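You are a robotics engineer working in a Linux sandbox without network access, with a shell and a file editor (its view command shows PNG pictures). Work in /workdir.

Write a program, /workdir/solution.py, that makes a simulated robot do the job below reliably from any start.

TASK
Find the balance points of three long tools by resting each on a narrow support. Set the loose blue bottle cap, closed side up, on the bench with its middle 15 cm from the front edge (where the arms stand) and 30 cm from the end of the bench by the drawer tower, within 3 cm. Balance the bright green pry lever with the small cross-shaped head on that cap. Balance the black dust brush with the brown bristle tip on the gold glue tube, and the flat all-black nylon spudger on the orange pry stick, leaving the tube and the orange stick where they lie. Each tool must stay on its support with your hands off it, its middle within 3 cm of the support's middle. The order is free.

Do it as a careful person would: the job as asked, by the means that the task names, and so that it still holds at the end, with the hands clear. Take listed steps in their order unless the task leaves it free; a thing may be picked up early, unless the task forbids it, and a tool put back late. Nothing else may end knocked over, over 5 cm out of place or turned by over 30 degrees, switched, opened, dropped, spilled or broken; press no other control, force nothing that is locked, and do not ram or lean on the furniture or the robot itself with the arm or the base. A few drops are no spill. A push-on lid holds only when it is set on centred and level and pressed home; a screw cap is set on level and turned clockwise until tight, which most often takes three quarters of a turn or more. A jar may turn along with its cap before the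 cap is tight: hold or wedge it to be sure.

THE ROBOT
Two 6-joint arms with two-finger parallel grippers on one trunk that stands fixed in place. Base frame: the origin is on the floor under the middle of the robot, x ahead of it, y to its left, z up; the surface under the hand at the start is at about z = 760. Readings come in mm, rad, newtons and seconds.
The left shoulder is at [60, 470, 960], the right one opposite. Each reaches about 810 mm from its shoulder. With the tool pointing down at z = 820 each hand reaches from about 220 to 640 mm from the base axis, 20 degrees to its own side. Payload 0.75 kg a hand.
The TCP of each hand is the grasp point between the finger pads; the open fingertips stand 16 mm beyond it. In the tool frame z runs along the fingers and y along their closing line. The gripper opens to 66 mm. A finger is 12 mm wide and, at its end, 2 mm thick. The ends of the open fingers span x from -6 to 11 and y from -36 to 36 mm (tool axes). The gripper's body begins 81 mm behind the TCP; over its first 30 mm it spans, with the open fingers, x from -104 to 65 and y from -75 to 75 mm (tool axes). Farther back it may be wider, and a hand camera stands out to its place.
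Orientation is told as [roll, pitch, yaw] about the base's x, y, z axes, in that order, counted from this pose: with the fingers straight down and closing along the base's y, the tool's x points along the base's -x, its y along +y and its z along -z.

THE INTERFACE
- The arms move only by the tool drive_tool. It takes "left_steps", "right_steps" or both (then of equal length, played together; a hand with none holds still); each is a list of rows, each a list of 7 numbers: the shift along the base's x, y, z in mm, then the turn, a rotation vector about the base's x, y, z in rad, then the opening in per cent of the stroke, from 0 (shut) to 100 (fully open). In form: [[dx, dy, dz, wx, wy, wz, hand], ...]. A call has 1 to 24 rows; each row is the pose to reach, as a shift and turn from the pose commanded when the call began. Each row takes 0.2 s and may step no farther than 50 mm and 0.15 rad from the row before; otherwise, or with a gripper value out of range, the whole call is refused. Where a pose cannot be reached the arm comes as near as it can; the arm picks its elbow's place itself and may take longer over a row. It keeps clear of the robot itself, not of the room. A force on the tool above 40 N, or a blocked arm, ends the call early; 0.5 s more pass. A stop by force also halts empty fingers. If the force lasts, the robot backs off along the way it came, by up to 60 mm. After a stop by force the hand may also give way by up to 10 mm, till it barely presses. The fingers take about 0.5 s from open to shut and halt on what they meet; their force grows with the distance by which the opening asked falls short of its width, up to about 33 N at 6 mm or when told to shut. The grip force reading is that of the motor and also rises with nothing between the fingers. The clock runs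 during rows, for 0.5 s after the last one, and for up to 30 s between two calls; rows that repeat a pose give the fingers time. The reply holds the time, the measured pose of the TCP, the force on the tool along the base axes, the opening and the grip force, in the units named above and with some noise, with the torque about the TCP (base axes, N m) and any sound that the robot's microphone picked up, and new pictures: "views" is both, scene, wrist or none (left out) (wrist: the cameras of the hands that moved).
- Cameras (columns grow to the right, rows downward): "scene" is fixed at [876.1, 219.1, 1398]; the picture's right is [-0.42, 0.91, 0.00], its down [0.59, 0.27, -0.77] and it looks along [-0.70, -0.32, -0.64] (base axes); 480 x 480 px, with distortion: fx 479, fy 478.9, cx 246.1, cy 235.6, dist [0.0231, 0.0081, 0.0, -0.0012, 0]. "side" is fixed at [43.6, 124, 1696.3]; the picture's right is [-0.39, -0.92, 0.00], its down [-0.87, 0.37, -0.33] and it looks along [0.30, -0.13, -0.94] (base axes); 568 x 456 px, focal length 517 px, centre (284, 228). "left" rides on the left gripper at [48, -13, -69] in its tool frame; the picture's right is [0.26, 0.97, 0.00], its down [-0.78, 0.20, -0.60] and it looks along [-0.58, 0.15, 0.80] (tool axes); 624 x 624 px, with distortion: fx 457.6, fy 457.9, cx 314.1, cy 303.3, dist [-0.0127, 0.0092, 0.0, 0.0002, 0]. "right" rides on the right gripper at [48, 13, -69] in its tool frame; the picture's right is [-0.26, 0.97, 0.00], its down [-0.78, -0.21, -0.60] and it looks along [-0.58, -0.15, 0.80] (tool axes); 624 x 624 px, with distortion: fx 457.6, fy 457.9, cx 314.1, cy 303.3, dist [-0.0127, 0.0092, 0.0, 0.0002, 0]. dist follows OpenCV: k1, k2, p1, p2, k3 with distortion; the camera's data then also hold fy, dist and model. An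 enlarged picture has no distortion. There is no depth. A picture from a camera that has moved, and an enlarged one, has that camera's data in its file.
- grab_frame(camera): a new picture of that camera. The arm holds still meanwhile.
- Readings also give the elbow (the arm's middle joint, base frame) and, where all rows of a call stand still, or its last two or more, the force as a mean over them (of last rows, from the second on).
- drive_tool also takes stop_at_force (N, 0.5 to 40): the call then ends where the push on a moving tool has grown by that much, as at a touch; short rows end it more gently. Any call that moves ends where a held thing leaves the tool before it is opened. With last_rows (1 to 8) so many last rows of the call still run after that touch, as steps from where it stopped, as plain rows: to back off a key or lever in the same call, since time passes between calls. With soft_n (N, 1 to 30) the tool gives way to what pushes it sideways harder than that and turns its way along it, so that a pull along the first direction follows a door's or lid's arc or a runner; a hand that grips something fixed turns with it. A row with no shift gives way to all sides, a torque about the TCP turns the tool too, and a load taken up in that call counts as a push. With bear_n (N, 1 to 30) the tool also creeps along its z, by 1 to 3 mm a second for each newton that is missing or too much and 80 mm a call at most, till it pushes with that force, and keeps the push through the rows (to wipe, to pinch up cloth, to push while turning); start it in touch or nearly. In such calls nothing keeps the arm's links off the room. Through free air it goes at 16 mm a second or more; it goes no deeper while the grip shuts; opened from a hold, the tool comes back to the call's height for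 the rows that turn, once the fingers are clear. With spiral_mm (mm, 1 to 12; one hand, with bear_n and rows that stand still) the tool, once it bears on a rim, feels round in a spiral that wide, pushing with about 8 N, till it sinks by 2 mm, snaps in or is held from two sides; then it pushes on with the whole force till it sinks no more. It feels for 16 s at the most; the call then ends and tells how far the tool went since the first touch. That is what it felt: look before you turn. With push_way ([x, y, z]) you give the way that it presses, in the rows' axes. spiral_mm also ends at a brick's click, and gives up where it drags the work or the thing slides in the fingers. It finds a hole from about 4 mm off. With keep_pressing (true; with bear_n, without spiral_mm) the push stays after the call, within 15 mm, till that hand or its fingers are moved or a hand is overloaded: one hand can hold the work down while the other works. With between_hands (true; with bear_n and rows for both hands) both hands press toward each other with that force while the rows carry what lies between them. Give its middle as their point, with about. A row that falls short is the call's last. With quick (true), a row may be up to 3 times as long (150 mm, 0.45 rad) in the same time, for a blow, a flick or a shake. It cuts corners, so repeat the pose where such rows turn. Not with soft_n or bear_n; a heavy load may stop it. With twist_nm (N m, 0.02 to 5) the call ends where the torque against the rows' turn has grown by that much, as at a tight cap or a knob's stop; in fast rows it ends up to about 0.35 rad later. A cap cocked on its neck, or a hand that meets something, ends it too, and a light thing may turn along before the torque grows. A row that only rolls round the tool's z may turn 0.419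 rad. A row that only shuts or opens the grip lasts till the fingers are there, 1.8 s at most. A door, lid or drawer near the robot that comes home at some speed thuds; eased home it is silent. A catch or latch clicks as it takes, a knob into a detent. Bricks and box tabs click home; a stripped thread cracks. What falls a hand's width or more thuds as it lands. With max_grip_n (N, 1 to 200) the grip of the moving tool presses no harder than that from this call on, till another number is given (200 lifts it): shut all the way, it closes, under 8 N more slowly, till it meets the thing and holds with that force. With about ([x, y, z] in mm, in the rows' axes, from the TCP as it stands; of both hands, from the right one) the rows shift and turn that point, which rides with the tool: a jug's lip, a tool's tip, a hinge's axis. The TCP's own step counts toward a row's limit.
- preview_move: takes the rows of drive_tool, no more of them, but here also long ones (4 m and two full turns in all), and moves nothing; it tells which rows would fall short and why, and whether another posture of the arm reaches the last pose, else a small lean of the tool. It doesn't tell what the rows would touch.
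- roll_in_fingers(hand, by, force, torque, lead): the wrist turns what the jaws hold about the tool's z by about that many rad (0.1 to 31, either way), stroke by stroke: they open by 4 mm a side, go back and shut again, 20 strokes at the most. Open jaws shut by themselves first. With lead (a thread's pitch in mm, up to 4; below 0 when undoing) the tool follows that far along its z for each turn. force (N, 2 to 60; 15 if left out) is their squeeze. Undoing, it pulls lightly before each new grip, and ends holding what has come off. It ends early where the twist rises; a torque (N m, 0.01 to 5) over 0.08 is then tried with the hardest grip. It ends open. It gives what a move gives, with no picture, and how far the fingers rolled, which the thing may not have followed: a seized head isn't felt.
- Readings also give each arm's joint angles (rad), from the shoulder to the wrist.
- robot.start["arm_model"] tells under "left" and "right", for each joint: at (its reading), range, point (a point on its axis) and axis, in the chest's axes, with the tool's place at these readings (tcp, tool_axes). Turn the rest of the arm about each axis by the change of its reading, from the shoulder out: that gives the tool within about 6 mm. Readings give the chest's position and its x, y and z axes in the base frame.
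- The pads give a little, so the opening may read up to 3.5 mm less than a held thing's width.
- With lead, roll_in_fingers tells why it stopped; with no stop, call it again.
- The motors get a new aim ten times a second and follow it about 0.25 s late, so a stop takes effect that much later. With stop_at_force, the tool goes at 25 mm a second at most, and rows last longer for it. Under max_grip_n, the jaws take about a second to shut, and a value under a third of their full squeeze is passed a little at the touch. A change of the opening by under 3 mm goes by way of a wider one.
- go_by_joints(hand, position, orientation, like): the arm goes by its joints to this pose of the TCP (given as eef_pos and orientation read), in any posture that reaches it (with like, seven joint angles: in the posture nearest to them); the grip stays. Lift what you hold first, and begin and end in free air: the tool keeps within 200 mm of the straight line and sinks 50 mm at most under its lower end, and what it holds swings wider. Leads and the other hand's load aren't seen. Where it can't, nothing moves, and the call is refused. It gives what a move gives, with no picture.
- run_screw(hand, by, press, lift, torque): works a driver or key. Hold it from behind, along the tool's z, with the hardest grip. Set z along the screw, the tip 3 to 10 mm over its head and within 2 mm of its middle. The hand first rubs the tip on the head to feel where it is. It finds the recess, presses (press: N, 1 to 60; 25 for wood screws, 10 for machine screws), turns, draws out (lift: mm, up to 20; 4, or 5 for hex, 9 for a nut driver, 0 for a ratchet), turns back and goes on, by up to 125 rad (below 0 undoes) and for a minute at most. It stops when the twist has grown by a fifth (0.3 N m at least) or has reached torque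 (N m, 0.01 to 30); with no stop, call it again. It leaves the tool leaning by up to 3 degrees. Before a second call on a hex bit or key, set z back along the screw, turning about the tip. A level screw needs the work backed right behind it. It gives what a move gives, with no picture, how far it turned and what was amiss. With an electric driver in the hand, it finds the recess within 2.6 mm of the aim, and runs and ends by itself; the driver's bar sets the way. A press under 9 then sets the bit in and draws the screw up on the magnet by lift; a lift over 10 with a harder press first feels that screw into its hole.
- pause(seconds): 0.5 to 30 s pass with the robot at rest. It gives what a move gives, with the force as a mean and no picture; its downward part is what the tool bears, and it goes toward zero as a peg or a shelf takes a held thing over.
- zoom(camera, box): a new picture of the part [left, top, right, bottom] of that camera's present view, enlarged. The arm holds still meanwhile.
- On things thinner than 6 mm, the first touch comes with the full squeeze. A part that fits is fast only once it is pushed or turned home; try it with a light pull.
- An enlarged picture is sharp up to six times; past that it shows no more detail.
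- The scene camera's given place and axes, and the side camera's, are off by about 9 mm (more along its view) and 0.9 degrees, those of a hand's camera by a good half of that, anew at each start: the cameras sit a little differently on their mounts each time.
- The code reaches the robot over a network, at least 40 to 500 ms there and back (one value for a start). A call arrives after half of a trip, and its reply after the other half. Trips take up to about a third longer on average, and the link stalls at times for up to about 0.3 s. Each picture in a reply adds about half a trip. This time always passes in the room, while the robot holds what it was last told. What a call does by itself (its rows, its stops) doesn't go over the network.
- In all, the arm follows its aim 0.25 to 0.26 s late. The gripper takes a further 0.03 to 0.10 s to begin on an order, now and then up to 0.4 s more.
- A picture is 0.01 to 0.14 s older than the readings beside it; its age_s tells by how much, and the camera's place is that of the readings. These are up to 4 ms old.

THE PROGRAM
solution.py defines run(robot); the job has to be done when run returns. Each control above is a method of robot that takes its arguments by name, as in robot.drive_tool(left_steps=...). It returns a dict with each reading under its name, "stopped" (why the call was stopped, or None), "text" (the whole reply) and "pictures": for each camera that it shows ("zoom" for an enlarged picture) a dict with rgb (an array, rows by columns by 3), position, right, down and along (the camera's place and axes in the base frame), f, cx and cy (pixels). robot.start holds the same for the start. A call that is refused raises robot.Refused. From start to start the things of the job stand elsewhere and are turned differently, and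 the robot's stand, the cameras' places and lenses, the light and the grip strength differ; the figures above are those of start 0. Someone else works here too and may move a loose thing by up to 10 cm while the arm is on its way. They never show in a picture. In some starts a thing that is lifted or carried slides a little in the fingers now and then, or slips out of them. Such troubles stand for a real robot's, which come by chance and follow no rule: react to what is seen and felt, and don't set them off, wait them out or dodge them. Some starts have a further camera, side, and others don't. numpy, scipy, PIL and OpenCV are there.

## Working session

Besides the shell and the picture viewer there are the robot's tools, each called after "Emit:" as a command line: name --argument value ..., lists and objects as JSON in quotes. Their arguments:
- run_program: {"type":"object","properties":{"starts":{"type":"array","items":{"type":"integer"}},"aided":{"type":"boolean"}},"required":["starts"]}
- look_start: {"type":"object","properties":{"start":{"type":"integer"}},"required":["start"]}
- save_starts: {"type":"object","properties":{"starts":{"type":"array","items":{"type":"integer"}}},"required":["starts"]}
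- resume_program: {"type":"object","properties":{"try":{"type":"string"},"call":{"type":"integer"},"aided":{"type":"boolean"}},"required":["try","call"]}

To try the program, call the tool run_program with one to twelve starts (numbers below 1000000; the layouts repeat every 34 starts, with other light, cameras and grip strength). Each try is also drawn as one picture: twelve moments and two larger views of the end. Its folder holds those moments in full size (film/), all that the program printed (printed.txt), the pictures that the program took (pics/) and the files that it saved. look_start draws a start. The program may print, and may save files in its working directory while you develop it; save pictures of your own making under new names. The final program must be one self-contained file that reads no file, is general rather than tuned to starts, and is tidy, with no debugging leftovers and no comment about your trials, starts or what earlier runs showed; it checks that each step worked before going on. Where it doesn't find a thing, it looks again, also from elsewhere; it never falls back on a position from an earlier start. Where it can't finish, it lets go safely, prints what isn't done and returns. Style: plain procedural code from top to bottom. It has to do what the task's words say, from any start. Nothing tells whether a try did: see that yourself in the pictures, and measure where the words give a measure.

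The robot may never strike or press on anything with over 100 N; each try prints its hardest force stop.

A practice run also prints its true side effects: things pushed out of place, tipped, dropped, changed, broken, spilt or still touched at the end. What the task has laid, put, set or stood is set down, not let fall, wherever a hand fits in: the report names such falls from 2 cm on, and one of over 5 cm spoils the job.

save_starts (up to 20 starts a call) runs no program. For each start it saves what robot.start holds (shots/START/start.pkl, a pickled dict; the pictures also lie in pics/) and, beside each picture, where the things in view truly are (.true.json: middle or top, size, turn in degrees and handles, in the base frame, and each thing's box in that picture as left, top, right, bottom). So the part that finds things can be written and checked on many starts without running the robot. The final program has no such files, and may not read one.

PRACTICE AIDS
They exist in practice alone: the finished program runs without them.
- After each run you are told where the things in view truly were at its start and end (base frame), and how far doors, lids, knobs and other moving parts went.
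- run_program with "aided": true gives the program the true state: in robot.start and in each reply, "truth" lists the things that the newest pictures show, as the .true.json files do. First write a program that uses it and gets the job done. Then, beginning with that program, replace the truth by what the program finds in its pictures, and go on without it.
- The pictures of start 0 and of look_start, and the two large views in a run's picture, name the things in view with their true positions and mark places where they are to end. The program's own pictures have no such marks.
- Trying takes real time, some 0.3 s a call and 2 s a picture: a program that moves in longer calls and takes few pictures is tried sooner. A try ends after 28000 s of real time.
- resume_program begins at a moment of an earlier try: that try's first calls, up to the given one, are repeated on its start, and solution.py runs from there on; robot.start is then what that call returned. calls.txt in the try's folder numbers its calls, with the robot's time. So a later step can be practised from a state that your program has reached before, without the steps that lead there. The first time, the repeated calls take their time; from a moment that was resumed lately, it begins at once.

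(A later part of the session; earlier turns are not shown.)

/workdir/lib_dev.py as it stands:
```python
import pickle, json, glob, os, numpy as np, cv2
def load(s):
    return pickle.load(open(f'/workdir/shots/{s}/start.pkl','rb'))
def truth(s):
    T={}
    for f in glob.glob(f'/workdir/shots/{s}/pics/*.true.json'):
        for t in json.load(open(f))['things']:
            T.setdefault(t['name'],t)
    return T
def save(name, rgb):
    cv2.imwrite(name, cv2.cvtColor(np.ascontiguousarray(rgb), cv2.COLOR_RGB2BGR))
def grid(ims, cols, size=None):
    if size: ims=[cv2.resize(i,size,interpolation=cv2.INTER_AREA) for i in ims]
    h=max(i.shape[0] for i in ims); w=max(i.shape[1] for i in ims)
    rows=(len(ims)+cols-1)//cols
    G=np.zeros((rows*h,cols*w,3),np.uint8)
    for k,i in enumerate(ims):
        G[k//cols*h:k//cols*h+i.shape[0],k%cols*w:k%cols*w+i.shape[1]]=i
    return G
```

```bash
cd /workdir; cat src/a_head.py src/g_main.py; cat t49.py t50.py; cat devlib.py
```

```text
"""Balance three long tools on narrow supports, guided by the two hand cameras.

The motor readings are too coarse for this job, so every hand picture is located on the bench by the
grain of the cloth.  All places below are in that bench map (mm, base axes, bench top at BENCH_Z).
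Each thing is measured from close by, carried to its place, let go and measured again, until one
whole round of looks finds everything as it should be.
"""
from itertools import product
from types import SimpleNamespace

import cv2
import numpy as np
from scipy.optimize import least_squares
from scipy.spatial.transform import Rotation

BENCH_Z = 760.0
SAFE_Z = BENCH_Z + 110.0                        # height of the fingertips for going about empty
HIGHEST_CARRY = 43.0                            # over the bench, so that a slip is no bad fall
STROKE = 66.0                                   # widest opening of the jaws
TIP = np.array([0.0, 0.0, 16.0])                # middle between the fingertips, tool frame
BODY = np.array([(-104, -25, -81), (-104, 25, -81), (0, -75, -81), (0, 75, -81),
                 (65, -45, -65), (65, 45, -65)]) - TIP      # corners of the gripper's body, from the fingertips
DOWN = np.diag([-1.0, 1.0, -1.0])               # tool axes with the fingers straight down
UP = np.array([0.0, 0.0, 1.0])
JOINTS = [0, 1, 3, 4, 5, 6]                     # the arm model's joints that really move
DEAD_BAND = np.array([3.0, 20.0, 5.0, 3.0, 4.0, 2.5]) / 1000         # first guess of their friction, rad
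SAG_SPREAD = np.array([6.0, 14.0, 30.0, 15.0, 20.0, 7.0]) / 1000     # how much they may sag, rad
POSTURE_WEIGHTS = np.array([0.5, 2.0, 1.0, 1.0, 1.0, 0.3]) / 8       # how much each joint changes the sag
MAP_CORNER = np.array([120.0, -760.0])          # the map covers all that the arms can reach
MAP_SIZE = np.array([600.0, 1400.0])
TONES = np.array([[0.5, 0.6, 0.5], [2, -2, 0], [0, -2, 2]], np.float32)    # hue counts more than shade
GRAIN_STEP = 0.5                                # mm a pixel in the map of the cloth's grain
CAP_FROM_FRONT, CAP_FROM_END = 150.0, 300.0
SUPPORTS = {"lever": "cap", "brush": "tube", "spudger": "stick"}
JOBS = {"brush": "the dust brush on the glue tube", "spudger": "the spudger on the pry stick",
        "cap": "the bottle cap in its place", "lever": "the pry lever on the bottle cap"}
ATTEMPTS = 4                                    # at one thing, before turning to the next
ROUNDS = 4                                      # over all the things
HANDLING = dict(                                # how a thing is treated, unless its model says otherwise
    rating=0.18,                                # the least that a close match has to rate
    seats=(),                                   # (spot, normal, yaw, hand's place or None, cost) for a tool on it
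    balance=0.0,                                # first guess of its balance point, mm from its middle
    nudge=0.0,                                  # by how much to change that guess when it tips
    tolerance=(3.0, 3.0, 3.0),                  # how closely it has to be over its place, along, across and up
    opening=19.0,                               # of the jaws, to reach for it
    squeeze=12.0,                               # the grip for it, N
    press=0.3,                                  # how far past the touch it is lowered
    release=(13.0,))                            # the steps by which the jaws let it go
SURVEY = {                                      # fingertips, yaw and pitch for the pictures from high up
    "left": [(300, 400, 975, 0, 0.45), (300, 290, 975, 0, 0.45), (300, 180, 975, 0, 0.45), (295, 80, 965, 0, 0.4),
             (320, 50, 955, -0.5, 0.3)],
    "right": [(300, -480, 975, 0, 0.45), (300, -370, 975, 0, 0.45), (300, -260, 975, 0, 0.45),
              (300, -150, 975, 0, 0.45), (320, -60, 955, 0.5, 0.3)]}
SURVEY_SHIFTS = (0.0, 12.0, 24.0, -12.0)        # along x, for looking again from elsewhere


# ---------------------------------------------------------------- small geometry

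def turn(vector):
    return cv2.Rodrigues(np.asarray(vector, float))[0]


def turn_vector(matrix):
    return Rotation.from_matrix(matrix).as_rotvec()


def unit(vector):
    return np.asarray(vector, float) / np.linalg.norm(vector)


def softened(misses):
    """Residuals whose squares grow only slowly beyond one, so that stray points count for little."""
    return np.sign(misses) * np.sqrt(np.log1p(misses ** 2))


def heading(angle):
    return np.array([np.cos(angle), np.sin(angle), 0.0])


def hand_axes(yaw, pitch=0.0, roll=0.0):
    """Tool axes for a hand that faces yaw; a negative pitch points the fingers ahead."""
    return turn([0, 0, yaw]) @ turn([roll, 0, 0]) @ turn([0, pitch, 0]) @ DOWN


def hand_angles(rot):
    """The yaw, pitch and roll that hand_axes turns into these tool axes."""
    return Rotation.from_matrix(rot @ DOWN).as_euler("ZXY")[[0, 2, 1]]



# ---------------------------------------------------------------- the job

def chart_bench(work, shift, strict):
    """Survey the bench: calibrate the cameras, map the cloth, and find the edges and the things."""
    work.bench = None
    for arm in work.arms:
        arm.mount = None
    views = survey(work, shift)
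    for arm in work.arms:
        own = [view for view in views if view.arm is arm]
        if not find_mount(arm, own) and strict:
            raise RuntimeError("the %s camera doesn't show its fingers clearly" % arm.side)
        for view in own:
            mask_fingers(view)
        arm.lens, arm.free = own[0].lens, own[0].free
    work.bench = map_bench(views)
    measure_bench(work, views)
    for thing in work.things.values():
        find_roughly(work, thing, views)
    map_obstacles(work, views)


def get_ready(work):
    """Chart the bench, if need be from other places.  True once that has worked."""
    for shift in SURVEY_SHIFTS:
        try:
            chart_bench(work, shift, strict=shift in SURVEY_SHIFTS[:2])
            return True
        except work.troubles as trouble:
            print("survey: %s" % trouble)
            TRACE("TROUBLE", trouble)
    return False


def is_balanced(work, thing):
    """Whether the tool lies across its support with both ends in the air."""
    support = work.things[SUPPORTS[thing.name]]
    seat = support.seats[0][0][2]
    lift = thing.middle[2] - thing.rest - BENCH_Z
    foot = spine(thing, thing.middle - thing.rest * UP, thing.axis, 60)
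    TRACE("balanced?", thing.name, "apart %.1f lift %.1f tilt %.1f gap %.1f" % (np.linalg.norm(thing.middle - support.middle), lift, thing.axis[2] * thing.half, gaps(foot * [1, 1, 0], support).min()))
    return (np.linalg.norm(thing.middle - support.middle) < 27 and gaps(foot * [1, 1, 0], support).min() < -2
            and lift > 0.6 * seat - 1.5 and abs(thing.axis[2]) * thing.half < 0.6 * seat
            and all(gaps(foot, other).min() > 1.5 for other in strangers(work, thing)))


def check(work, thing):
    """Look at the thing and at its support; True if it is where it belongs."""
    views = look_at(work, thing)
    if thing.name == "cap":
        return np.linalg.norm((thing.middle - work.goal)[:2]) < 18
    support = work.things[SUPPORTS[thing.name]]
    in_view = support.middle is not None and np.linalg.norm(support.middle - thing.middle) <= 40
    if not (in_view and measure(work, support, views)):
        look_at(work, support)
    return is_balanced(work, thing)


def clear_the_way(work, thing, place):
    """Lay aside the tools that lie on the thing or where it has to go."""
    for tool in others(work, thing):
        if tool.name in SUPPORTS:
            foot = spine(tool, tool.middle - tool.rest * UP, tool.axis, 30)
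            if crowding(place.foot, [tool]) > 1 or (crowding(foot, [thing]) > 1 and tool.middle[2] > thing.middle[2]):
                look_at(work, tool)
                carry(work, tool, spare_places(work, tool, place, thing.half + 30))


def bring(work, thing):
    """Take the thing where it belongs, by way of a free spot if it needs a better grasp; returns the place.

    The six-sided brush only keeps still on the tube's slope if it was taken up from one of its flats.
    """
    places = resting_places(work, thing)
    cost, _, place = plan(work, thing, places)
    place = place or places[0]
    clear_the_way(work, thing, place)
    if thing.name == "brush" or (cost > place.cost + 1.5 and thing.name != "cap"):
        carry(work, thing, spare_places(work, thing, place))
        check(work, thing)
    return carry(work, thing, resting_places(work, thing))


def rethink_balance(thing, place):
    """Shun a seat that didn't hold.  If the tool has tipped right there, its balance point lies toward the low end."""
    thing.failed.append(place.frame[:, 0])
    if np.linalg.norm((balance_point(thing) - place.point)[:2]) < 4:
        votes = np.clip(thing.votes - np.sign(thing.axis[2]), -3, 3)
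        thing.balance += (votes - thing.votes) * thing.nudge
        thing.votes = votes
        TRACE("NUDGE", thing.name, thing.balance)


def see_to(work, thing):
    """Bring the thing into place until it is seen to stay there.  True if it was there already."""
    thing.done, place = False, None
    for attempt in range(ATTEMPTS + 1):
        try:
            for arm in work.arms:
                back_out(work, arm)
            if check(work, thing):
                thing.done = True
                return attempt == 0
            if place:
                rethink_balance(thing, place)
            if attempt < ATTEMPTS:
                place = bring(work, thing)
        except work.troubles as trouble:
            print("%s: %s" % (thing.name, trouble))
            TRACE("TROUBLE", trouble)
            place = None
    return False


def run(robot):
    work = SimpleNamespace(arms=[make_arm(robot, "left"), make_arm(robot, "right")], things=make_things(),
                           troubles=(RuntimeError, ValueError, cv2.error, robot.Refused))
    jobs = [work.things[name] for name in JOBS]
    if get_ready(work):
        for _ in range(ROUNDS):
            if all([see_to(work, thing) for thing in jobs]):
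                break
    for step, arm in product((back_out, withdraw), work.arms):
        try:
            step(work, arm)
        except work.troubles as trouble:
            print("%s arm: %s" % (arm.side, trouble))
    for thing in jobs:
        if not thing.done:
            print("not done:", JOBS[thing.name])
    TRACE("end", work)
from devlib import *
import sys
ims=[]
for run in sys.argv[1:]:
    L=runlog(run); s=int(run.split('start')[1]); T=truth(s%34)
    pic=S.top_picture(L['survey'][-10:],S.MAP_CORNER,S.MAP_SIZE.astype(int),760.,[])
    im=np.clip(np.exp(pic[...,:3])-12,0,255).astype(np.uint8).copy()
    room=L['room'].astype(np.float32)
    im[(np.abs(room)<1)]=(255,0,0); im[(np.abs(room-30)<0.7)]=(255,255,0)
    if 'water bottle' in T:
        b=T['water bottle']; print(run,b['centre'],b['size']); c=np.array(b['centre'][:2])-S.MAP_CORNER
        cv2.circle(im,(int(c[1]),int(c[0])),int(b['size'][0]/2),(0,255,255),2)
    ims.append(im[60:,150:1300]); del L
save('v/show.png',np.vstack(ims))
from devlib import *
import sys
ims=[]
for run in sys.argv[1:]:
    L=runlog(run); s=int(run.split('start')[1]); T=truth(s%34)
    V=L['survey'][-10:]; shape=S.MAP_SIZE.astype(int)
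    pic=S.top_picture(V,S.MAP_CORNER,shape,764.,[])
    lo=np.full((*shape,3),9,np.float32); hi=-lo
    for v in V:
        flat=S.from_above(v,cv2.GaussianBlur(v.log,(0,0),1.5),S.MAP_CORNER,1.0,shape,764.)
        cos=S.steepness(v,S.MAP_CORNER,1.0,shape,764.); seen=cos>0.45
        sh=(cos>0.7)&(pic[...,3]>0)
        flat+=np.median((pic[...,:3]-flat)[sh].mean(axis=1))
        lo[seen]=np.minimum(lo,flat)[seen]; hi[seen]=np.maximum(hi,flat)[seen]
    d=np.clip((hi-lo).max(axis=2),0,2)
    im=np.dstack([np.clip(d*250,0,255).astype(np.uint8)]*3).copy()
    room=L['room'].astype(np.float32)
    im[(np.abs(room)<1)]=(255,0,0)
    if 'water bottle' in T:
        b=T['water bottle']; c=np.array(b['centre'][:2])-S.MAP_CORNER
        cv2.circle(im,(int(c[1]),int(c[0])),int(b['size'][0]/2),(0,255,255),2)
    ims.append(im[250:,200:1200]); del L
save('v/show.png',np.vstack(ims))
import pickle, types, numpy as np, cv2, time, glob
from lib_dev import *
np.set_printoptions(precision=2,suppress=True,linewidth=200)
def module(*parts):
    m=types.ModuleType('sol'); src=''.join(open(f).read() for f in sorted(glob.glob('/workdir/src/[a-y]_*.py')))
    open('/tmp/sol_dev.py','w').write(src)
    exec(compile(src,'/tmp/sol_dev.py','exec'),m.__dict__); return m
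S=module()
def survey_from(start,log):
    rb=types.SimpleNamespace(start=start)
    arms={h:S.make_arm(rb,h) for h in ('left','right')}
    V=[]
    for h,r in log:
        S.read_arm(arms[h],r); V.append(S.make_view(arms[h],r))
    for h,a in arms.items():
        vs=[v for v in V if v.arm is a]
        if vs:
            m0=a.mount; ok=S.find_mount(a,vs); print(h,ok,a.mount[0]-m0[0],S.turn_vector(a.mount[1]@m0[1].T)*57.3)
    for v in V: S.mask_fingers(v)
    return arms,V,S.map_bench(V)
import os
def dataset(s, run='008', fresh=False):
    """survey + located close views, cached"""
    cache=f'/tmp/ds_{run}_{s}.pkl'
    LOG,T,_=pickle.load(open(f'/workdir/runs/{run}_start{s}/log.pkl','rb'))
    if os.path.exists(cache) and not fresh: return (*pickle.load(open(cache,'rb')),T)
    arms,V,bench=survey_from(load(s),[(h,r) for t,h,r in LOG if t=='survey'])
    for v in V: v.tag='survey'
    for t,h,r in LOG:
        if t=='survey': continue
        a=arms[h]; S.read_arm(a,r); v=S.make_view(a,r); S.mask_fingers(v); S.set_pose(v,a.shift,a.twist); v.ok=S.locate(bench,v); v.tag=t; V.append(v)
    for a in arms.values(): a.robot=None
    pickle.dump((arms,V,bench),open(cache,'wb'))
    return arms,V,bench,T
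NAMES=dict(lever='pry lever',cap='bottle cap',stick='pry stick',tube='glue tube',dish='screw dish',brush='dust brush',spudger='nylon spudger')
def all_sets():
    sets=[(s,*dataset(s)) for s in (23,0,31,10)]
    for s in (6,7): sets.append((s,*pickle.load(open(f'/tmp/sv{s}.pkl','rb')),truth(s)))
    return sets
def strip(v,c,axis,L,W,step=.15,th=None):
    F=S.frame_of(axis)
    s=np.arange(-L,L,step); t=np.arange(W,-W,-step)
    P=c+s[None,:,None]*F[:,0]+t[:,None,None]*F[:,1]
    im=cv2.remap(v.rgb,S.project(v,P).astype(np.float32),None,cv2.INTER_CUBIC)
    if th is not None:
        pts,_=S.silhouette(th,c,axis,v); cam=(v.pos-c)@F
        q=cam+(pts-cam)*(cam[2]/(cam[2]-pts[:,2:]))
        for a,b,_ in q: cv2.circle(im,(int(round((a+L)/step*4)),int(round((W-b)/step*4))),3,(255,0,0),-1,shift=2)
    return im
def runlog(run):
    L=pickle.load(open(f'/workdir/runs/{run}/log.pkl','rb'))
    for v in L['views']+L['survey']:
        v.log=np.log(v.rgb.astype(np.float32)+12); v.arm=types.SimpleNamespace(mount=v.mount,side=v.side)
    return L
```

```bash
cd /workdir; cat src/b_arm.py; cat src/z_fault.py src/y_trace.py; cat t42.py
```

```text
# ---------------------------------------------------------------- arms

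def make_arm(robot, side):
    """An arm's model and state.

    shift and twist correct its readings into the bench map; stops records how far its joints rested
    short of their aims; bend is how much of its full reach it leaves unused.
    """
    start = robot.start
    model = start["arm_model"][side]
    chest, origin = np.array(start["chest axes"]).T, np.array(start["chest position"])
    axes = np.array(model["axis"])[JOINTS] @ chest.T
    arm = SimpleNamespace(
        robot=robot, side=side, sign=1 if side == "left" else -1,
        zero=np.array(model["at"])[JOINTS],
        points=np.array(model["point"])[JOINTS] @ chest.T + origin,
        axes=axes / np.linalg.norm(axes, axis=1)[:, None],
        tcp=chest @ model["tcp"] + origin,
        tool=turn(turn_vector(chest @ np.array(model["tool_axes"]).T)),
        stops=np.zeros((0, 4, 6)),
        shift=np.zeros(3), twist=np.eye(3), grip=100.0, mount=None, held=None, bend=22.0)
    arm.q = arm.located_at = arm.zero
    read_arm(arm, start)
    arm.command = (arm.pos, arm.rot)
    return arm


def forward(arm, q):
    """TCP, tool axes and Jacobian at the joint angles q."""
    rot, pos, axes, points = np.eye(3), np.zeros(3), [], []
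    for axis, point, angle in zip(arm.axes, arm.points, q - arm.zero):
        axes.append(rot @ axis)
        points.append(rot @ point + pos)
        step = turn(axis * angle)
        pos, rot = pos + rot @ (point - step @ point), rot @ step
    pos = pos + rot @ arm.tcp
    return pos, rot @ arm.tool, np.vstack([np.cross(axes, pos - points).T, np.transpose(axes)])


def inverse(arm, pos, rot, q):
    """Joint angles near q for that pose of the TCP, or None where there are none."""
    for _ in range(40):
        at, axes, jacobian = forward(arm, q)
        step = np.linalg.lstsq(jacobian, np.r_[pos - at, turn_vector(rot @ axes.T)], rcond=None)[0]
        size = np.abs(step).max()
        q = q + step * min(1.0, 0.4 / max(size, 1e-9))
        if size < 1e-6:
            return q
    return None


def read_arm(arm, reply):
    arm.pos = np.array(reply[arm.side + "_eef_pos"], float)
    arm.rot = Rotation.from_euler("xyz", reply[arm.side + "_orientation"]).as_matrix() @ DOWN
    arm.width = reply[arm.side + "_grip_width"]
    arm.force = np.array(reply[arm.side + "_wrist_force"], float)
    read = np.array(reply[arm.side + "_joint angles"], float)[JOINTS]
    exact = inverse(arm, arm.pos, arm.rot, read)
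    arm.q = read if exact is None else exact


def fingertips(arm):
    """Where the fingertips are in the bench map, and the tool's axes there."""
    return arm.pos + arm.rot @ TIP + arm.shift, arm.twist @ arm.rot


def joints_for(arm, tip, rot, q):
    rot = arm.twist.T @ rot
    return inverse(arm, tip - arm.shift - rot @ TIP, rot, q)


def strain(arm, tip, rot):
    """How awkward that pose is for the arm: zero at ease, infinite beyond its reach.

    With the elbow nearly straight, the joints' friction alone reads as a force that stops the arm.
    """
    shoulder, elbow, wrist = arm.points[[1, 2, 4]]
    to_wrist = tip - arm.shift + arm.twist.T @ rot @ (arm.tool.T @ (wrist - arm.tcp) - TIP)
    reach = np.linalg.norm(elbow - shoulder) + np.linalg.norm(wrist - elbow) - arm.bend
    spare = reach - np.linalg.norm(to_wrist - shoulder)
    if spare < 0 or to_wrist[0] < 150 or abs(hand_angles(rot)[0]) > 1.8:
        return np.inf
    return (max(0.0, 38 - spare) / 45) ** 2 + (max(0.0, 230 - to_wrist[0]) / 150) ** 2


def play(arm, poses, **options):
    """Send poses of the TCP as rows of drive_tool; returns the last reply.

    After a stop, the commanded pose is known only roughly, so the earlier lags count for less.
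    """
    for first in range(0, len(poses), 24):
        pos, rot = arm.command
        rows = [[*map(float, p - pos), *map(float, turn_vector(r @ rot.T)), float(arm.grip)]
                for p, r in poses[first:first + 24]]
        reply = arm.robot.drive_tool(**{arm.side + "_steps": rows}, **options)
        read_arm(arm, reply)
        arm.command = poses[first:first + 24][-1]
        if reply["stopped"]:
            arm.command = forward(arm, arm.q + lags(arm, arm.q[None], np.zeros((1, 6)))[0])[:2]
            arm.stops[:, 3] += 0.02
            if "force" in reply["stopped"] and arm.q[2] < 1.0:
                arm.bend += 10.0
            break
    return reply


def kinship(stops, other_stops):
    """For each joint, how much the lag at one stop (angles, ways of approach) tells about that at another."""
    apart = stops[:, None, 0] - other_stops[:, 0]
    near = np.exp(-apart ** 2 @ POSTURE_WEIGHTS)[..., None]
    ways = stops[:, None, 1] * other_stops[:, 1]
    local = 0.002 ** 2 * np.exp(-np.abs(apart) / 0.05)
    return np.moveaxis(near * (SAG_SPREAD ** 2 + ways * (DEAD_BAND / 3) ** 2) + local, 2, 0)


def lags(arm, angles, ways):
    """How far the joints will rest short of their aims, judged by the arm's earlier stops."""
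    _, known_ways, known_lags, noise = arm.stops.transpose(1, 2, 0)
    weights = np.linalg.solve(kinship(arm.stops, arm.stops) + noise[:, None] ** 2 * np.eye(len(arm.stops)),
                              (known_lags - DEAD_BAND[:, None] * known_ways)[..., None])
    return DEAD_BAND * ways + (kinship(np.stack([angles, ways], axis=1), arm.stops) @ weights)[..., 0].T


def move(arm, tip, rot, pace=30.0, learn=True, **options):
    """Take the fingertips in a straight line to a pose of the bench map, by pace mm a row.

    The aims lead each joint by its sag and friction, and end with the friction half relieved.
    """
    tip0, rot0 = fingertips(arm)
    angles = hand_angles(rot0)
    swing = hand_angles(rot) - angles
    count = int(max(1, np.ceil(np.linalg.norm(tip - tip0) / pace), np.ceil(np.linalg.norm(swing) / 0.09)))
    path = [arm.q]
    for part in np.arange(1, count + 1) / count:
        path.append(joints_for(arm, tip0 + part * (tip - tip0), hand_axes(*(angles + part * swing)), path[-1]))
        if path[-1] is None:
            raise RuntimeError("the %s arm can't reach %s" % (arm.side, np.round(tip)))
    steps = np.diff(path, axis=0)
    ways = np.clip(steps * count / 0.0015, -1, 1)
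    places = np.array(path + [path[-1]] * 3)
    aims = places + lags(arm, places, np.array([ways[0], *ways, ways[-1], ways[-1], ways[-1] / 2]))
    reply = play(arm, [forward(arm, q)[:2] for q in aims], **options)
    if reply["stopped"]:
        raise RuntimeError("the %s arm was stopped: %s" % (arm.side, reply["stopped"]))
    TRACE("move", arm, path, aims[:-1], aims[-1], learn)
    if learn:
        unsure = (np.abs(ways[-1]) < 1) | ((ways[0] != ways[-1]) & (np.abs(steps[-1]) < 0.006))
        noise = 0.002 + 0.015 * np.abs(steps[-1]) + DEAD_BAND * unsure
        arm.stops = np.r_[arm.stops[-149:], [[arm.q, ways[-1], aims[-2] - arm.q, noise]]]
    return reply


def set_grip(arm, opening, **options):
    """Open the jaws to so many mm; 0 shuts them."""
    arm.grip = 100.0 * min(float(opening) / STROKE, 1.0)
    play(arm, [arm.command] * 2, **options)



real_run, real_bring, real_see, real_pick = run, bring, see, pick_up
FAULT = SimpleNamespace(rng=None, todo={}, drop=None)
def bring(work, thing):
    rng = FAULT.rng
    todo = FAULT.todo.get(thing.name, [])
    if thing.name == 'brush' and 'block' in todo:
        todo.remove('block')
        lever = work.things['lever']
        look_at(work, lever)
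        place = make_place(lever, work.goal + [rng.uniform(-15, 15), rng.uniform(-12, 12), lever.rest], turn(rng.uniform(-0.5, 0.5) * UP))
        say('FAULT block')
        saved, FAULT.todo = FAULT.todo, {}
        carry(work, lever, [place]); look_at(work, lever)
        FAULT.todo = saved
    if 'move' in todo:
        todo.remove('move')
        old = thing.middle.copy(), thing.axis.copy()
        for _ in range(300):
            d = rng.uniform(40, 100) * heading(rng.uniform(0, 6.3))
            axis = turn(rng.uniform(-0.7, 0.7) * UP) @ unit(thing.axis * [1, 1, 0])
            place = make_place(thing, np.r_[(balance_point(thing) + d)[:2], BENCH_Z + thing.rest], frame_of(axis))
            room = min([gaps(place.foot, o).min() for o in others(work, thing)] + [*map_values(work.leeway, place.foot)])
            if room > 12 and ((place.foot - work.goal) @ work.inward).min() > -140 and plan(work, thing, [place])[0] < 3:
                say('FAULT move', thing.name, r1(d))
                saved, FAULT.todo = FAULT.todo, {}
                carry(work, thing, [place])
                FAULT.todo = saved
                lift_hand(min(work.arms, key=lambda a: fingertips(a)[0][2]))
                thing.middle, thing.axis = old
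                break
    if 'support' in todo:
        todo.remove('support')
        s = work.things[SUPPORTS[thing.name]]
        d = rng.uniform(20, 90) * heading(rng.uniform(1.6, 4.7))
        say('FAULT support', s.name, r1(d))
        s.middle = s.middle + d
    return real_bring(work, thing)
def pick_up(work, thing, grasp):
    real_pick(work, thing, grasp)
    todo = FAULT.todo.get(thing.name, [])
    if thing.name == 'brush' and FAULT.rng.random() < 0.5: return
    if 'slip' in todo:
        todo.remove('slip'); FAULT.drop = int(FAULT.rng.integers(1, 4))
    elif 'slide' in todo:
        todo.remove('slide')
        d = FAULT.rng.uniform(3, 12) * FAULT.rng.choice([-1, 1])
        say('FAULT slide', thing.name, r1(d))
        point, axes = grasp.arm.held.hold
        grasp.arm.held.hold = (point + d * axes[:, 0], axes)
def see(work, arm, tip, rot, **options):
    view = real_see(work, arm, tip, rot, **options)
    if FAULT.drop and arm.held:
        FAULT.drop -= 1
        if FAULT.drop == 0:
            say('FAULT slip', arm.held.thing.name, r1(arm.held.thing.middle))
            try: move(arm, tip + [-25, 0, 4], rot, stop_at_force=0.5)
            except RuntimeError as e: pass
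            set_grip(arm, arm.width + 12); set_grip(arm, 0.0)
            raise RuntimeError('slipped')
    return view
real_measure_bench = measure_bench
def measure_bench(work, views):
    if FAULT.surveys:
        FAULT.surveys -= 1; SURVEYS.clear()
        raise RuntimeError('FAULT survey')
    real_measure_bench(work, views)
def run(robot):
    import traceback
    FAULT.rng = rng = np.random.default_rng(int(abs(sum(robot.start['left_eef_pos'])) * 10))
    for name in JOBS:
        FAULT.todo[name] = [k for k, p in (('block', 0.4), ('move', 0.35), ('slip', 0.35), ('slide', 0.15), ('support', 0.2 * (name != 'cap'))) if rng.random() < p]
    FAULT.surveys = int(rng.integers(0, 4))
    say('FAULT plan', FAULT.todo)
    class Spy:
        start = robot.start
        Refused = robot.Refused
        def drive_tool(self, **k):
            r = robot.drive_tool(**k)
            if r['stopped']: say('STOPPED', r['time_s'], r['stopped'][:200])
            return r
    try:
        real_run(Spy())
    except Exception:
        traceback.print_exc()
        pickle.dump(dict(views=LOG, moves=MOVES, survey=[slim(v) for v in SURVEYS]), open('log.pkl', 'wb'))


import pickle, time
LOG = []
NOTE = []
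def say(*a):
    NOTE.append(' '.join(str(x) for x in a))
    open('trace.txt', 'a').write(NOTE[-1] + '\n')
def r1(x): return np.round(np.asarray(x, float), 1).tolist()
def slim(view):
    return SimpleNamespace(side=view.arm.side, mount=view.arm.mount, **{k: v for k, v in vars(view).items() if k not in ('arm', 'log')})
def TRACE(kind, *a):
    if kind == 'see':
        work, arm, view, tip, rot = a
        t, r = fingertips(arm)
        view.number = len(LOG); LOG.append(slim(view)); LOG[-1].tip, LOG[-1].tool = t, r
        LOG[-1].held = arm.held and (arm.held.thing.name, arm.held.hold)
        say(' see', view.number, arm.side, 'ok' if view.located else 'LOST', 'aim', r1(tip - BENCH_Z * UP), 'err', r1(t - tip), r1(turn_vector(r @ rot.T) * 57.3), 'shift', r1(arm.shift), r1(turn_vector(arm.twist) * 57.3), 'w', arm.width, 'F', r1(arm.force))
    elif kind == 'move':
        arm, path, aims, last, learn = a
        MOVES.append(dict(side=arm.side, path=np.array(path), aims=np.array(aims), last=last, q=arm.q.copy(), learn=learn, force=arm.force.copy(), view=len(LOG), jac=forward(arm, arm.q)[2], held=bool(arm.held)))
    elif kind == 'survey':
        if a[0].bench is None: SURVEYS.extend(a[1])
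    elif kind == 'bench': say('bench', r1(a[1:3]), r1(a[3] * 57.3), 'goal', r1(a[0].goal))
    elif kind == 'rough':
        th = a[1]; say('rough', th.name, '%.2f' % a[2], None if th.middle is None else (r1(th.middle), r1(np.degrees(np.arctan2(th.axis[1], th.axis[0])))))
    elif kind == 'close':
        work, th, best, views = a
        say('close', th.name, '%.2f' % best[0], None if best[1] is None else (r1(best[1] - BENCH_Z * UP), r1(np.degrees(np.arctan2(best[2][1], best[2][0]))), 'tilt', r1(best[2][2] * th.half)))
        LOG[-1].fit = (th.name, best) if not hasattr(LOG[-1], 'fit') else LOG[-1].fit
    elif kind == 'plan':
        work, th, b = a
        if b[0] == np.inf: return say('plan', th.name, 'none')
        cost, arm, tip, rot, point, frame = b[0], b[1].arm, b[1].tip, b[1].rot, b[2].point, b[2].frame
        hold = hold_of(th, tip, rot)
        say('plan', th.name, '%.2f' % cost, arm.side, r1(tip), np.round(hand_angles(rot), 2), 'hold', r1(hold[0]), 'end', r1(point), np.round(hand_angles(frame @ hold[1].T), 2))
    elif kind == 'still': say('  still', a[0].name, '%.2f' % a[1], r1((a[2] - a[0].middle) @ frame_of(a[0].axis)), 'shown %.2f' % a[4])
    elif kind == 'grip': say('grip', a[2].name, a[1].width, r1(fingertips(a[1])[0]))
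    elif kind == 'release':
        work, arm, th, point, frame = a
        t, r = fingertips(arm)
        say('release', th.name, 'off', r1((t + r @ arm.held.hold[0] - point) @ frame_of(frame[:, 0])), 'slope', r1((r @ arm.held.hold[1])[2, 0] * th.half), 'hand', np.round(hand_angles(r), 2))
    elif kind == 'end': dump(a[0])
    else: say(kind, *a)
SURVEYS = []
MOVES = []
def dump(work):
    pickle.dump(dict(views=LOG, moves=MOVES, survey=[slim(v) for v in SURVEYS], things=work and work.things, goal=work and work.goal, inward=work and work.inward, room=work and work.room.astype(np.float16), leeway=work and work.leeway.astype(np.float16), bare=work and work.bench and np.packbits(work.bench.bare)), open('log.pkl', 'wb'))
# offline planning of the spudger over all layouts with the cord map
from devlib import *
import types,re,sys
maps={}
for run,key in (('022_start106',(391,-93)),('022_start107',(441,-93)),('022_start108',(441,-43))):
    L=runlog(run); w=types.SimpleNamespace(things=S.make_things(),room=L['room'])
    for l in open(f'runs/{run}/trace.txt'):
        m=re.match(r'rough (\w+) \S+ (.*)',l)
        if m and w.things[m.group(1)].middle is None:
            c,a=eval(m.group(2)); w.things[m.group(1)].middle=np.array(c); w.things[m.group(1)].axis=S.heading(np.radians(a))
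    w.goal=np.r_[w.things['tube'].middle[:2]-(31,107),760]; w.inward=np.array([1.,0,0]); w.bench=types.SimpleNamespace(bare=np.unpackbits(L['bare']).reshape(1200,2800).astype(bool)); t0=time.time(); S.map_obstacles(w,L['survey']); print(time.time()-t0)
    T=truth(int(run[9:])%34)
    maps[key]=(w,np.unpackbits(L['bare']).reshape(1200,2800).astype(bool),w.things['stick'].middle[:2]-T['pry stick']['centre'][:2],L)
ims=[]
for s in range(34):
    T=truth(s); rb=types.SimpleNamespace(start=load(s))
    key=tuple(int(round(x)) for x in T['glue tube']['centre'][:2])
    if key not in maps: print(s,'nomap',key); continue
    w,bare,off,L=maps[key]
    work=types.SimpleNamespace(arms=[S.make_arm(rb,'left'),S.make_arm(rb,'right')],things=S.make_things(),room=w.room,leeway=w.leeway,inward=np.array([1.,0,0]),bench=types.SimpleNamespace(bare=bare))
    for n,t in work.things.items():
        if NAMES[n] not in T: continue
        o=T[NAMES[n]]; t.middle=np.array(o['centre'],float)+np.r_[off,0]; t.axis=S.heading(np.radians(o['yaw']+90)); t.middle[2]=760+t.rest
    work.goal=np.r_[work.things['tube'].middle[:2]-(31,107),760]
    work.things['brush'].middle=None
    t=work.things['spudger']; t0=time.time(); pl=S.resting_places(work,t); c,g,p=S.plan(work,t,pl); st=work.things['stick']
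    if p.cost>0 or c>0.3: print(s,'%.1f/%.1f'%(c,p.cost),g.arm.side[0],'g%d'%round(g.grip),'skew %.0f'%np.degrees(np.arcsin(abs(p.frame[:,0]@st.axis))),'s%.0f'%((p.point-st.middle)@st.axis),'lee %.0f'%S.map_values(work.leeway,p.foot).min(),'%.1fs'%(time.time()-t0),end=';  ')
for k,(w,*_) in maps.items(): ims.append(np.dstack([np.clip(w.leeway*10,0,255).astype(np.uint8)]*3)[50:550,150:1300])
save('v/show.png',grid(ims,1,(800,348)))
```

```bash
cd /workdir; cat src/c_cam.py
```

```text
# ---------------------------------------------------------------- hand cameras

def make_view(arm, reply):
    """An undistorted hand picture with the tool pose that was read beside it."""
    picture = reply["pictures"][arm.side]
    lens = np.array([[picture["f"], 0, picture["cx"]], [0, picture.get("fy", picture["f"]), picture["cy"]],
                     [0, 0, 1.0]])
    rgb = cv2.undistort(np.asarray(picture["rgb"], np.uint8), lens, np.array(picture.get("dist", [0.0] * 5), float))
    axes = turn(turn_vector(np.array([picture["right"], picture["down"], picture["along"]]).T))
    if arm.mount is None:
        arm.mount = (arm.rot.T @ (picture["position"] - arm.pos), arm.rot.T @ axes)
    return SimpleNamespace(arm=arm, lens=lens, rgb=rgb, log=np.log(rgb.astype(np.float32) + 12), width=arm.width,
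                           read_tip=arm.pos + arm.rot @ TIP, read_rot=arm.rot, free=None)


def set_pose(view, shift, twist):
    """Place the camera, given how far the fingertips truly are from their reading."""
    offset, axes = view.arm.mount
    view.shift, view.twist = shift, twist
    tool = twist @ view.read_rot
    view.pos, view.rot = view.read_tip + shift + tool @ (offset - TIP), tool @ axes


def pixels(lens, pos, rot, points):
    rays = (points - pos) @ rot @ lens.T
    return rays[..., :2] / np.maximum(rays[..., 2:], 1.0)


def project(view, points):
    return pixels(view.lens, view.pos, view.rot, np.asarray(points, float))


def on_bench(view, image_points, z=BENCH_Z):
    rays = np.c_[image_points, np.ones(len(image_points))] @ np.linalg.inv(view.lens).T @ view.rot.T
    return view.pos + rays * (z - view.pos[2]) / np.minimum(rays[:, 2:], -0.05)


def sample(image, image_points):
    points = np.asarray(image_points, np.float32)
    flat = points.reshape(-1, points.shape[-2], 2)
    values = cv2.remap(image, flat, None, cv2.INTER_LINEAR)
    return values.reshape(points.shape[:-1] + image.shape[2:])


def from_above(view, image, corner, step, shape, z=BENCH_Z):
    """The image as seen from straight above: rows run along x, columns along y."""
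    plane = np.array([[0, step, corner[0]], [step, 0, corner[1]], [0, 0, z]]) - np.outer(view.pos, [0, 0, 1])
    return cv2.warpPerspective(image, view.lens @ view.rot.T @ plane, (int(shape[1]), int(shape[0])),
                               flags=cv2.INTER_LINEAR | cv2.WARP_INVERSE_MAP)


def finger_edges(width, side, length):
    """The edges of one finger in the tool frame: tip, outer near, inner far, inner near, outer far."""
    near, far = np.array([4.95, side * width / 2, 16.0]), np.array([-4.95, side * width / 2, 16.0])
    outer = np.array([0.0, side * 1.93, 0.0])
    return np.array([(near, far)] + [(start, start + length * np.array([dx, side * dy, -1.0])) for start, dx, dy in (
        (near + outer, 0.198, 0.448), (far, -0.359, 0.101), (near, 0.198, 0.101), (far + outer, -0.359, 0.448))])


def mask_fingers(view):
    """Mark the pixels that aren't hidden by the fingers."""
    free = np.ones(view.rgb.shape[:2], np.uint8)
    for side in (-1, 1):
        corners = pixels(view.lens, *view.arm.mount, finger_edges(view.width, side, 60.0).reshape(-1, 3))
        cv2.fillConvexPoly(free, cv2.convexHull(np.clip(corners, -5000, 5000).astype(np.int32)), 0)
    if view.width < 30:
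        free[int(corners[0, 1]) + 70:] = 0
    view.free = cv2.erode(free, np.ones((9, 9), np.uint8), borderType=cv2.BORDER_CONSTANT, borderValue=0)


def find_mount(arm, views):
    """Find where the camera sits on the hand from the outline of the open fingers."""
    lens, (offset, axes) = views[0].lens, arm.mount
    bright = np.max([cv2.GaussianBlur(view.log.max(axis=2), (0, 0), 0.8) for view in views], axis=0)
    parts = np.linspace(0.1, 0.9, 14)[:, None]
    edges = [(edge, side) for side in (-1, 1) for edge in finger_edges(views[0].width, side, 17.0)[:3]]
    points = np.concatenate([a + parts * (b - a) for (a, b), _ in edges])
    normals = []
    for (a, b), side in edges:
        ends = pixels(lens, offset, axes, np.array([a, b, finger_edges(views[0].width, side, 17.0).mean((0, 1))]))
        normal = unit((ends[1] - ends[0])[::-1] * [1, -1])
        normals += [normal * np.sign(normal @ (ends[0] - ends[2]))] * len(parts)
    normals = np.array(normals)

    grid = np.mgrid[-17:17:1.2, -17:17:1.2, -32:32:2.0].reshape(3, -1).T @ axes.T
    places = pixels(lens, offset + grid[:, None], axes, points)
    soft = cv2.GaussianBlur(bright, (0, 0), 2.5)
    rise = np.clip(sample(soft, places + 4 * normals) - sample(soft, places - 4 * normals), -0.6, 0.6)
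    fit = np.r_[offset + grid[rise.mean(axis=1).argmax()], 0.0, 0.0, 0.0]

    for reach in (8.0, 3.0):
        steps = np.arange(-reach, reach + 0.1, 0.25)
        lines = pixels(lens, fit[:3], turn(fit[3:]) @ axes, points)[:, None] + steps[:, None] * normals[:, None]
        rise = sample(bright, lines + normals[:, None]) - sample(bright, lines - normals[:, None])
        seen = lines[np.arange(len(lines)), rise.argmax(axis=1)]

        def misses(x):
            off = ((pixels(lens, x[:3], turn(x[3:]) @ axes, points) - seen) * normals).sum(axis=1)
            return np.r_[off, x[3:] / 0.01]

        fit = least_squares(misses, fit, loss="cauchy").x
    arm.mount = (fit[:3], turn(fit[3:]) @ axes)
    return np.mean(np.abs(misses(fit)[:-3]) < 1.5) > 0.7


# ---------------------------------------------------------------- the bench map

def footprint(view, step, flattest):
    """First pixel and shape of the part of the map that the view shows from no flatter an angle than that."""
    rows, columns = view.rgb.shape[:2]
    rim = on_bench(view, np.array([(u, v) for u in (0, columns) for v in (0, rows / 2, rows)], float))[:, :2]
    reach = 0.95 * np.tan(np.arccos(flattest)) * (view.pos[2] - BENCH_Z)
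    low = np.maximum(np.maximum(rim.min(axis=0), view.pos[:2] - reach), MAP_CORNER)
    high = np.minimum(np.minimum(rim.max(axis=0), view.pos[:2] + reach), MAP_CORNER + MAP_SIZE)
    first = np.ceil((low - MAP_CORNER) / step).astype(int)
    return first, np.maximum(((high - MAP_CORNER) / step).astype(int) - first, 1)


def steepness(view, corner, step, shape, z=BENCH_Z):
    """Cosine of the angle at which the view meets the bench; zero where it doesn't see it."""
    height = view.pos[2] - z
    x, y = (np.arange(n, dtype=np.float32) * step + corner[i] - view.pos[i] for i, n in enumerate(shape))
    ahead = x[:, None] * view.rot[0, 2] + y * view.rot[1, 2] > height * view.rot[2, 2]
    free = from_above(view, view.free * 255, corner, step, shape, z) > 250
    return (height / np.sqrt(x[:, None] ** 2 + y ** 2 + height ** 2) * (free & ahead)).astype(np.float32)


def grain(view, boxes=()):
    """The fine pattern of the cloth in this view, from above, with its weight and place in the map.

    What is hidden by the boxes, each given by its corners, is left out.
    """
    height = view.pos[2] - BENCH_Z
    flattest = np.clip(np.sqrt(max(height, 0) / 450), 0.35, 0.62)
    first, shape = footprint(view, GRAIN_STEP, flattest)
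    corner = MAP_CORNER + first * GRAIN_STEP
    blur = np.clip(0.45 * GRAIN_STEP * view.lens[0, 0] / height, 0.3, 1.0)
    flat = from_above(view, cv2.GaussianBlur(view.log.mean(axis=2), (0, 0), blur), corner, GRAIN_STEP, shape)
    cosine = steepness(view, corner, GRAIN_STEP, shape)
    seen = (cosine > flattest).astype(np.float32)
    for box in boxes:
        shadow = view.pos + (box - view.pos) * height / np.maximum(view.pos[2] - box[:, 2:], 10.0)
        cv2.fillConvexPoly(seen, cv2.convexHull(((shadow[:, :2] - corner)[:, ::-1] / GRAIN_STEP).astype(np.int32)), 0)

    def smooth(image, sigma):
        return cv2.GaussianBlur(image * seen, (0, 0), sigma) / (cv2.GaussianBlur(seen, (0, 0), sigma) + 1e-6)

    pattern = smooth(flat, 1.2) - smooth(flat, 3.6)
    pattern *= seen / (np.sqrt(smooth(pattern ** 2, 4.0)) + 1e-3)
    return SimpleNamespace(pattern=pattern, weight=seen * cosine ** 4, first=first)


def match_grain(one, other, search, half):
    """Pairs of map places at which patches of one show up in other, search mm off at most."""
    reach = int(search / GRAIN_STEP)
    stride = int(max(half * 0.7, np.sqrt((one.weight > 0).sum() / 350)))
    whole = cv2.erode((one.weight > 0).astype(np.uint8), np.ones((2 * half - 5,) * 2, np.uint8))
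    wide = half + reach
    pairs = []
    for row in range(half, one.pattern.shape[0] - half, stride):
        for column in range(half, one.pattern.shape[1] - half, stride):
            i, j = one.first - other.first + (row, column)
            inside = wide <= i < other.pattern.shape[0] - wide and wide <= j < other.pattern.shape[1] - wide
            if not (inside and whole[row, column] and other.weight[i, j] > 0):
                continue
            score = cv2.matchTemplate(other.pattern[i - wide:i + wide + 1, j - wide:j + wide + 1],
                                      one.pattern[row - half:row + half + 1, column - half:column + half + 1],
                                      cv2.TM_CCORR_NORMED)
            _, best, _, (v, u) = cv2.minMaxLoc(score)
            if best > 0.35 and 0 < u < 2 * reach and 0 < v < 2 * reach:
                below, above = score[[u - 1, u], [v, v - 1]], score[[u + 1, u], [v, v + 1]]
                peak = (u, v) + 0.5 * (above - below) / (2 * best - above - below + 1e-6) - reach
                pairs.append([one.first + (row, column), one.first + (row, column) + peak])
    pairs = MAP_CORNER + GRAIN_STEP * np.reshape(pairs, (-1, 2, 2))
    if len(pairs) < 8:
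        return np.zeros((0, 2, 3))
    if len(pairs) < 60:
        _, agree = cv2.estimateAffine2D(pairs[:, 0].copy(), pairs[:, 1].copy(), ransacReprojThreshold=0.6)
    else:
        _, agree = cv2.findHomography(pairs[:, 0], pairs[:, 1], cv2.RANSAC, 0.6)
    pairs = pairs[agree.ravel() > 0] if agree is not None else pairs[:0]
    return np.concatenate([pairs, np.full((len(pairs), 2, 1), BENCH_Z)], axis=2)


def add_grain(bench, piece):
    part = tuple(slice(first, first + size) for first, size in zip(piece.first, piece.pattern.shape))
    old = np.minimum(bench.weight[part], 2.0)
    bench.bare[part] |= cv2.blur(piece.pattern * bench.pattern[part], (25, 25)) > 0.3
    bench.weight[part] = old + piece.weight
    bench.pattern[part] = (bench.pattern[part] * old + piece.pattern * piece.weight) / (bench.weight[part] + 1e-6)


def map_bench(views):
    """Adjust the survey's camera poses to each other and join their grain into one map."""
    def place(x):
        for view, error in zip(views, x[:-1].reshape(-1, 6)):
            set_pose(view, error[:3] + x[-1] * UP, turn(error[3:] / 100))

    def misses(x):
        place(x)
        offsets = [(project(b, on_bench(a, in_a)) - in_b).ravel() for a, b, in_a, in_b in links]
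        return np.concatenate([softened(offset / 0.5) for offset in offsets] + [x / 6.0])

    fit = np.zeros(6 * len(views) + 1)
    for search in (40.0, 8.0, 3.0):
        place(fit)
        pieces, links = [grain(view) for view in views], []
        for i, j in zip(*np.triu_indices(len(views), 1)):
            pairs = match_grain(pieces[i], pieces[j], search, 18)
            if len(pairs) >= 12:
                links.append((views[i], views[j], project(views[i], pairs[:, 0]), project(views[j], pairs[:, 1])))
        fit = least_squares(misses, fit, max_nfev=25).x
    place(fit)
    shape = (MAP_SIZE / GRAIN_STEP).astype(int)
    bench = SimpleNamespace(pattern=np.zeros(shape, np.float32), weight=np.zeros(shape, np.float32),
                            bare=np.zeros(shape, bool), first=np.zeros(2, int))
    for view in views:
        if any(view is link[0] or view is link[1] for link in links):
            add_grain(bench, grain(view))
            view.arm.shift, view.arm.twist = view.shift, view.twist
    return bench


def locate(bench, view, boxes):
    """Find the view's true pose on the map and correct its arm's readings by it."""
    arm = view.arm
    set_pose(view, arm.shift, arm.twist)
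    height = view.pos[2] - BENCH_Z
    drift = np.array([2, 2, 1.5, 0.5, 0.5, 0.7]) * (1 + 8 * min(np.abs(arm.q - arm.located_at).max(), 0.6))
    fit, rounds = np.zeros(6), 0

    def misses(x):
        set_pose(view, arm.shift + x[:3], turn(x[3:] / 100) @ arm.twist)
        return np.r_[softened((on_bench(view, seen) - pairs[:, 1])[:, :2].ravel() / 0.3), x / drift]

    for search in (4.0 + height / 18, 25.0, 2.5):
        if search == 25.0 and rounds:
            continue
        pairs = match_grain(grain(view, boxes), bench, search, 16 if height > 170 else 12)
        if len(pairs) >= 12:
            seen = project(view, pairs[:, 0])
            fit = least_squares(misses, fit).x
            misses(fit)
            rounds += 1
    if rounds < 2:
        set_pose(view, arm.shift, arm.twist)
        return False
    arm.shift, arm.twist, arm.located_at = view.shift, view.twist, arm.q
    if height > 160 and arm.held is None:
        add_grain(bench, grain(view, boxes))
    return True


def map_values(image, points):
    """What an image of the whole map holds at these places."""
    step = MAP_SIZE[0] / image.shape[0]
    index = np.clip((points[..., :2] - MAP_CORNER) / step, 0, np.array(image.shape[:2]) - 1).round().astype(int)
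    return image[index[..., 0], index[..., 1]]
```

```bash
cd /workdir; ls runs | tail -30 | tr '\n' ' '; python - <<'E'
from devlib import *
for s in range(34):
    T=truth(s)
    if s in (0,20): 
        for k,v in T.items(): print(s,k,np.round(v['centre']),np.round(v['size']))
E
python t50.py 026_start258 026_start254 026_start264
```

```text
023_start128 023_start133 023_start140 023_start149 024_start124 024_start125 024_start127 024_start129 024_start130 024_start131 024_start132 024_start134 024_start135 024_start174 025_start205 025_start207 025_start209 025_start212 025_start215 025_start219 025_start222 025_start228 026_start240 026_start243 026_start249 026_start251 026_start254 026_start258 026_start264 026_start269 0 bottle cap [ 470. -160.  768.] [32. 32. 16.]Traceback (most recent call last):
  File "<stdin>", line 5, in <module>
KeyError: 'centre'
```

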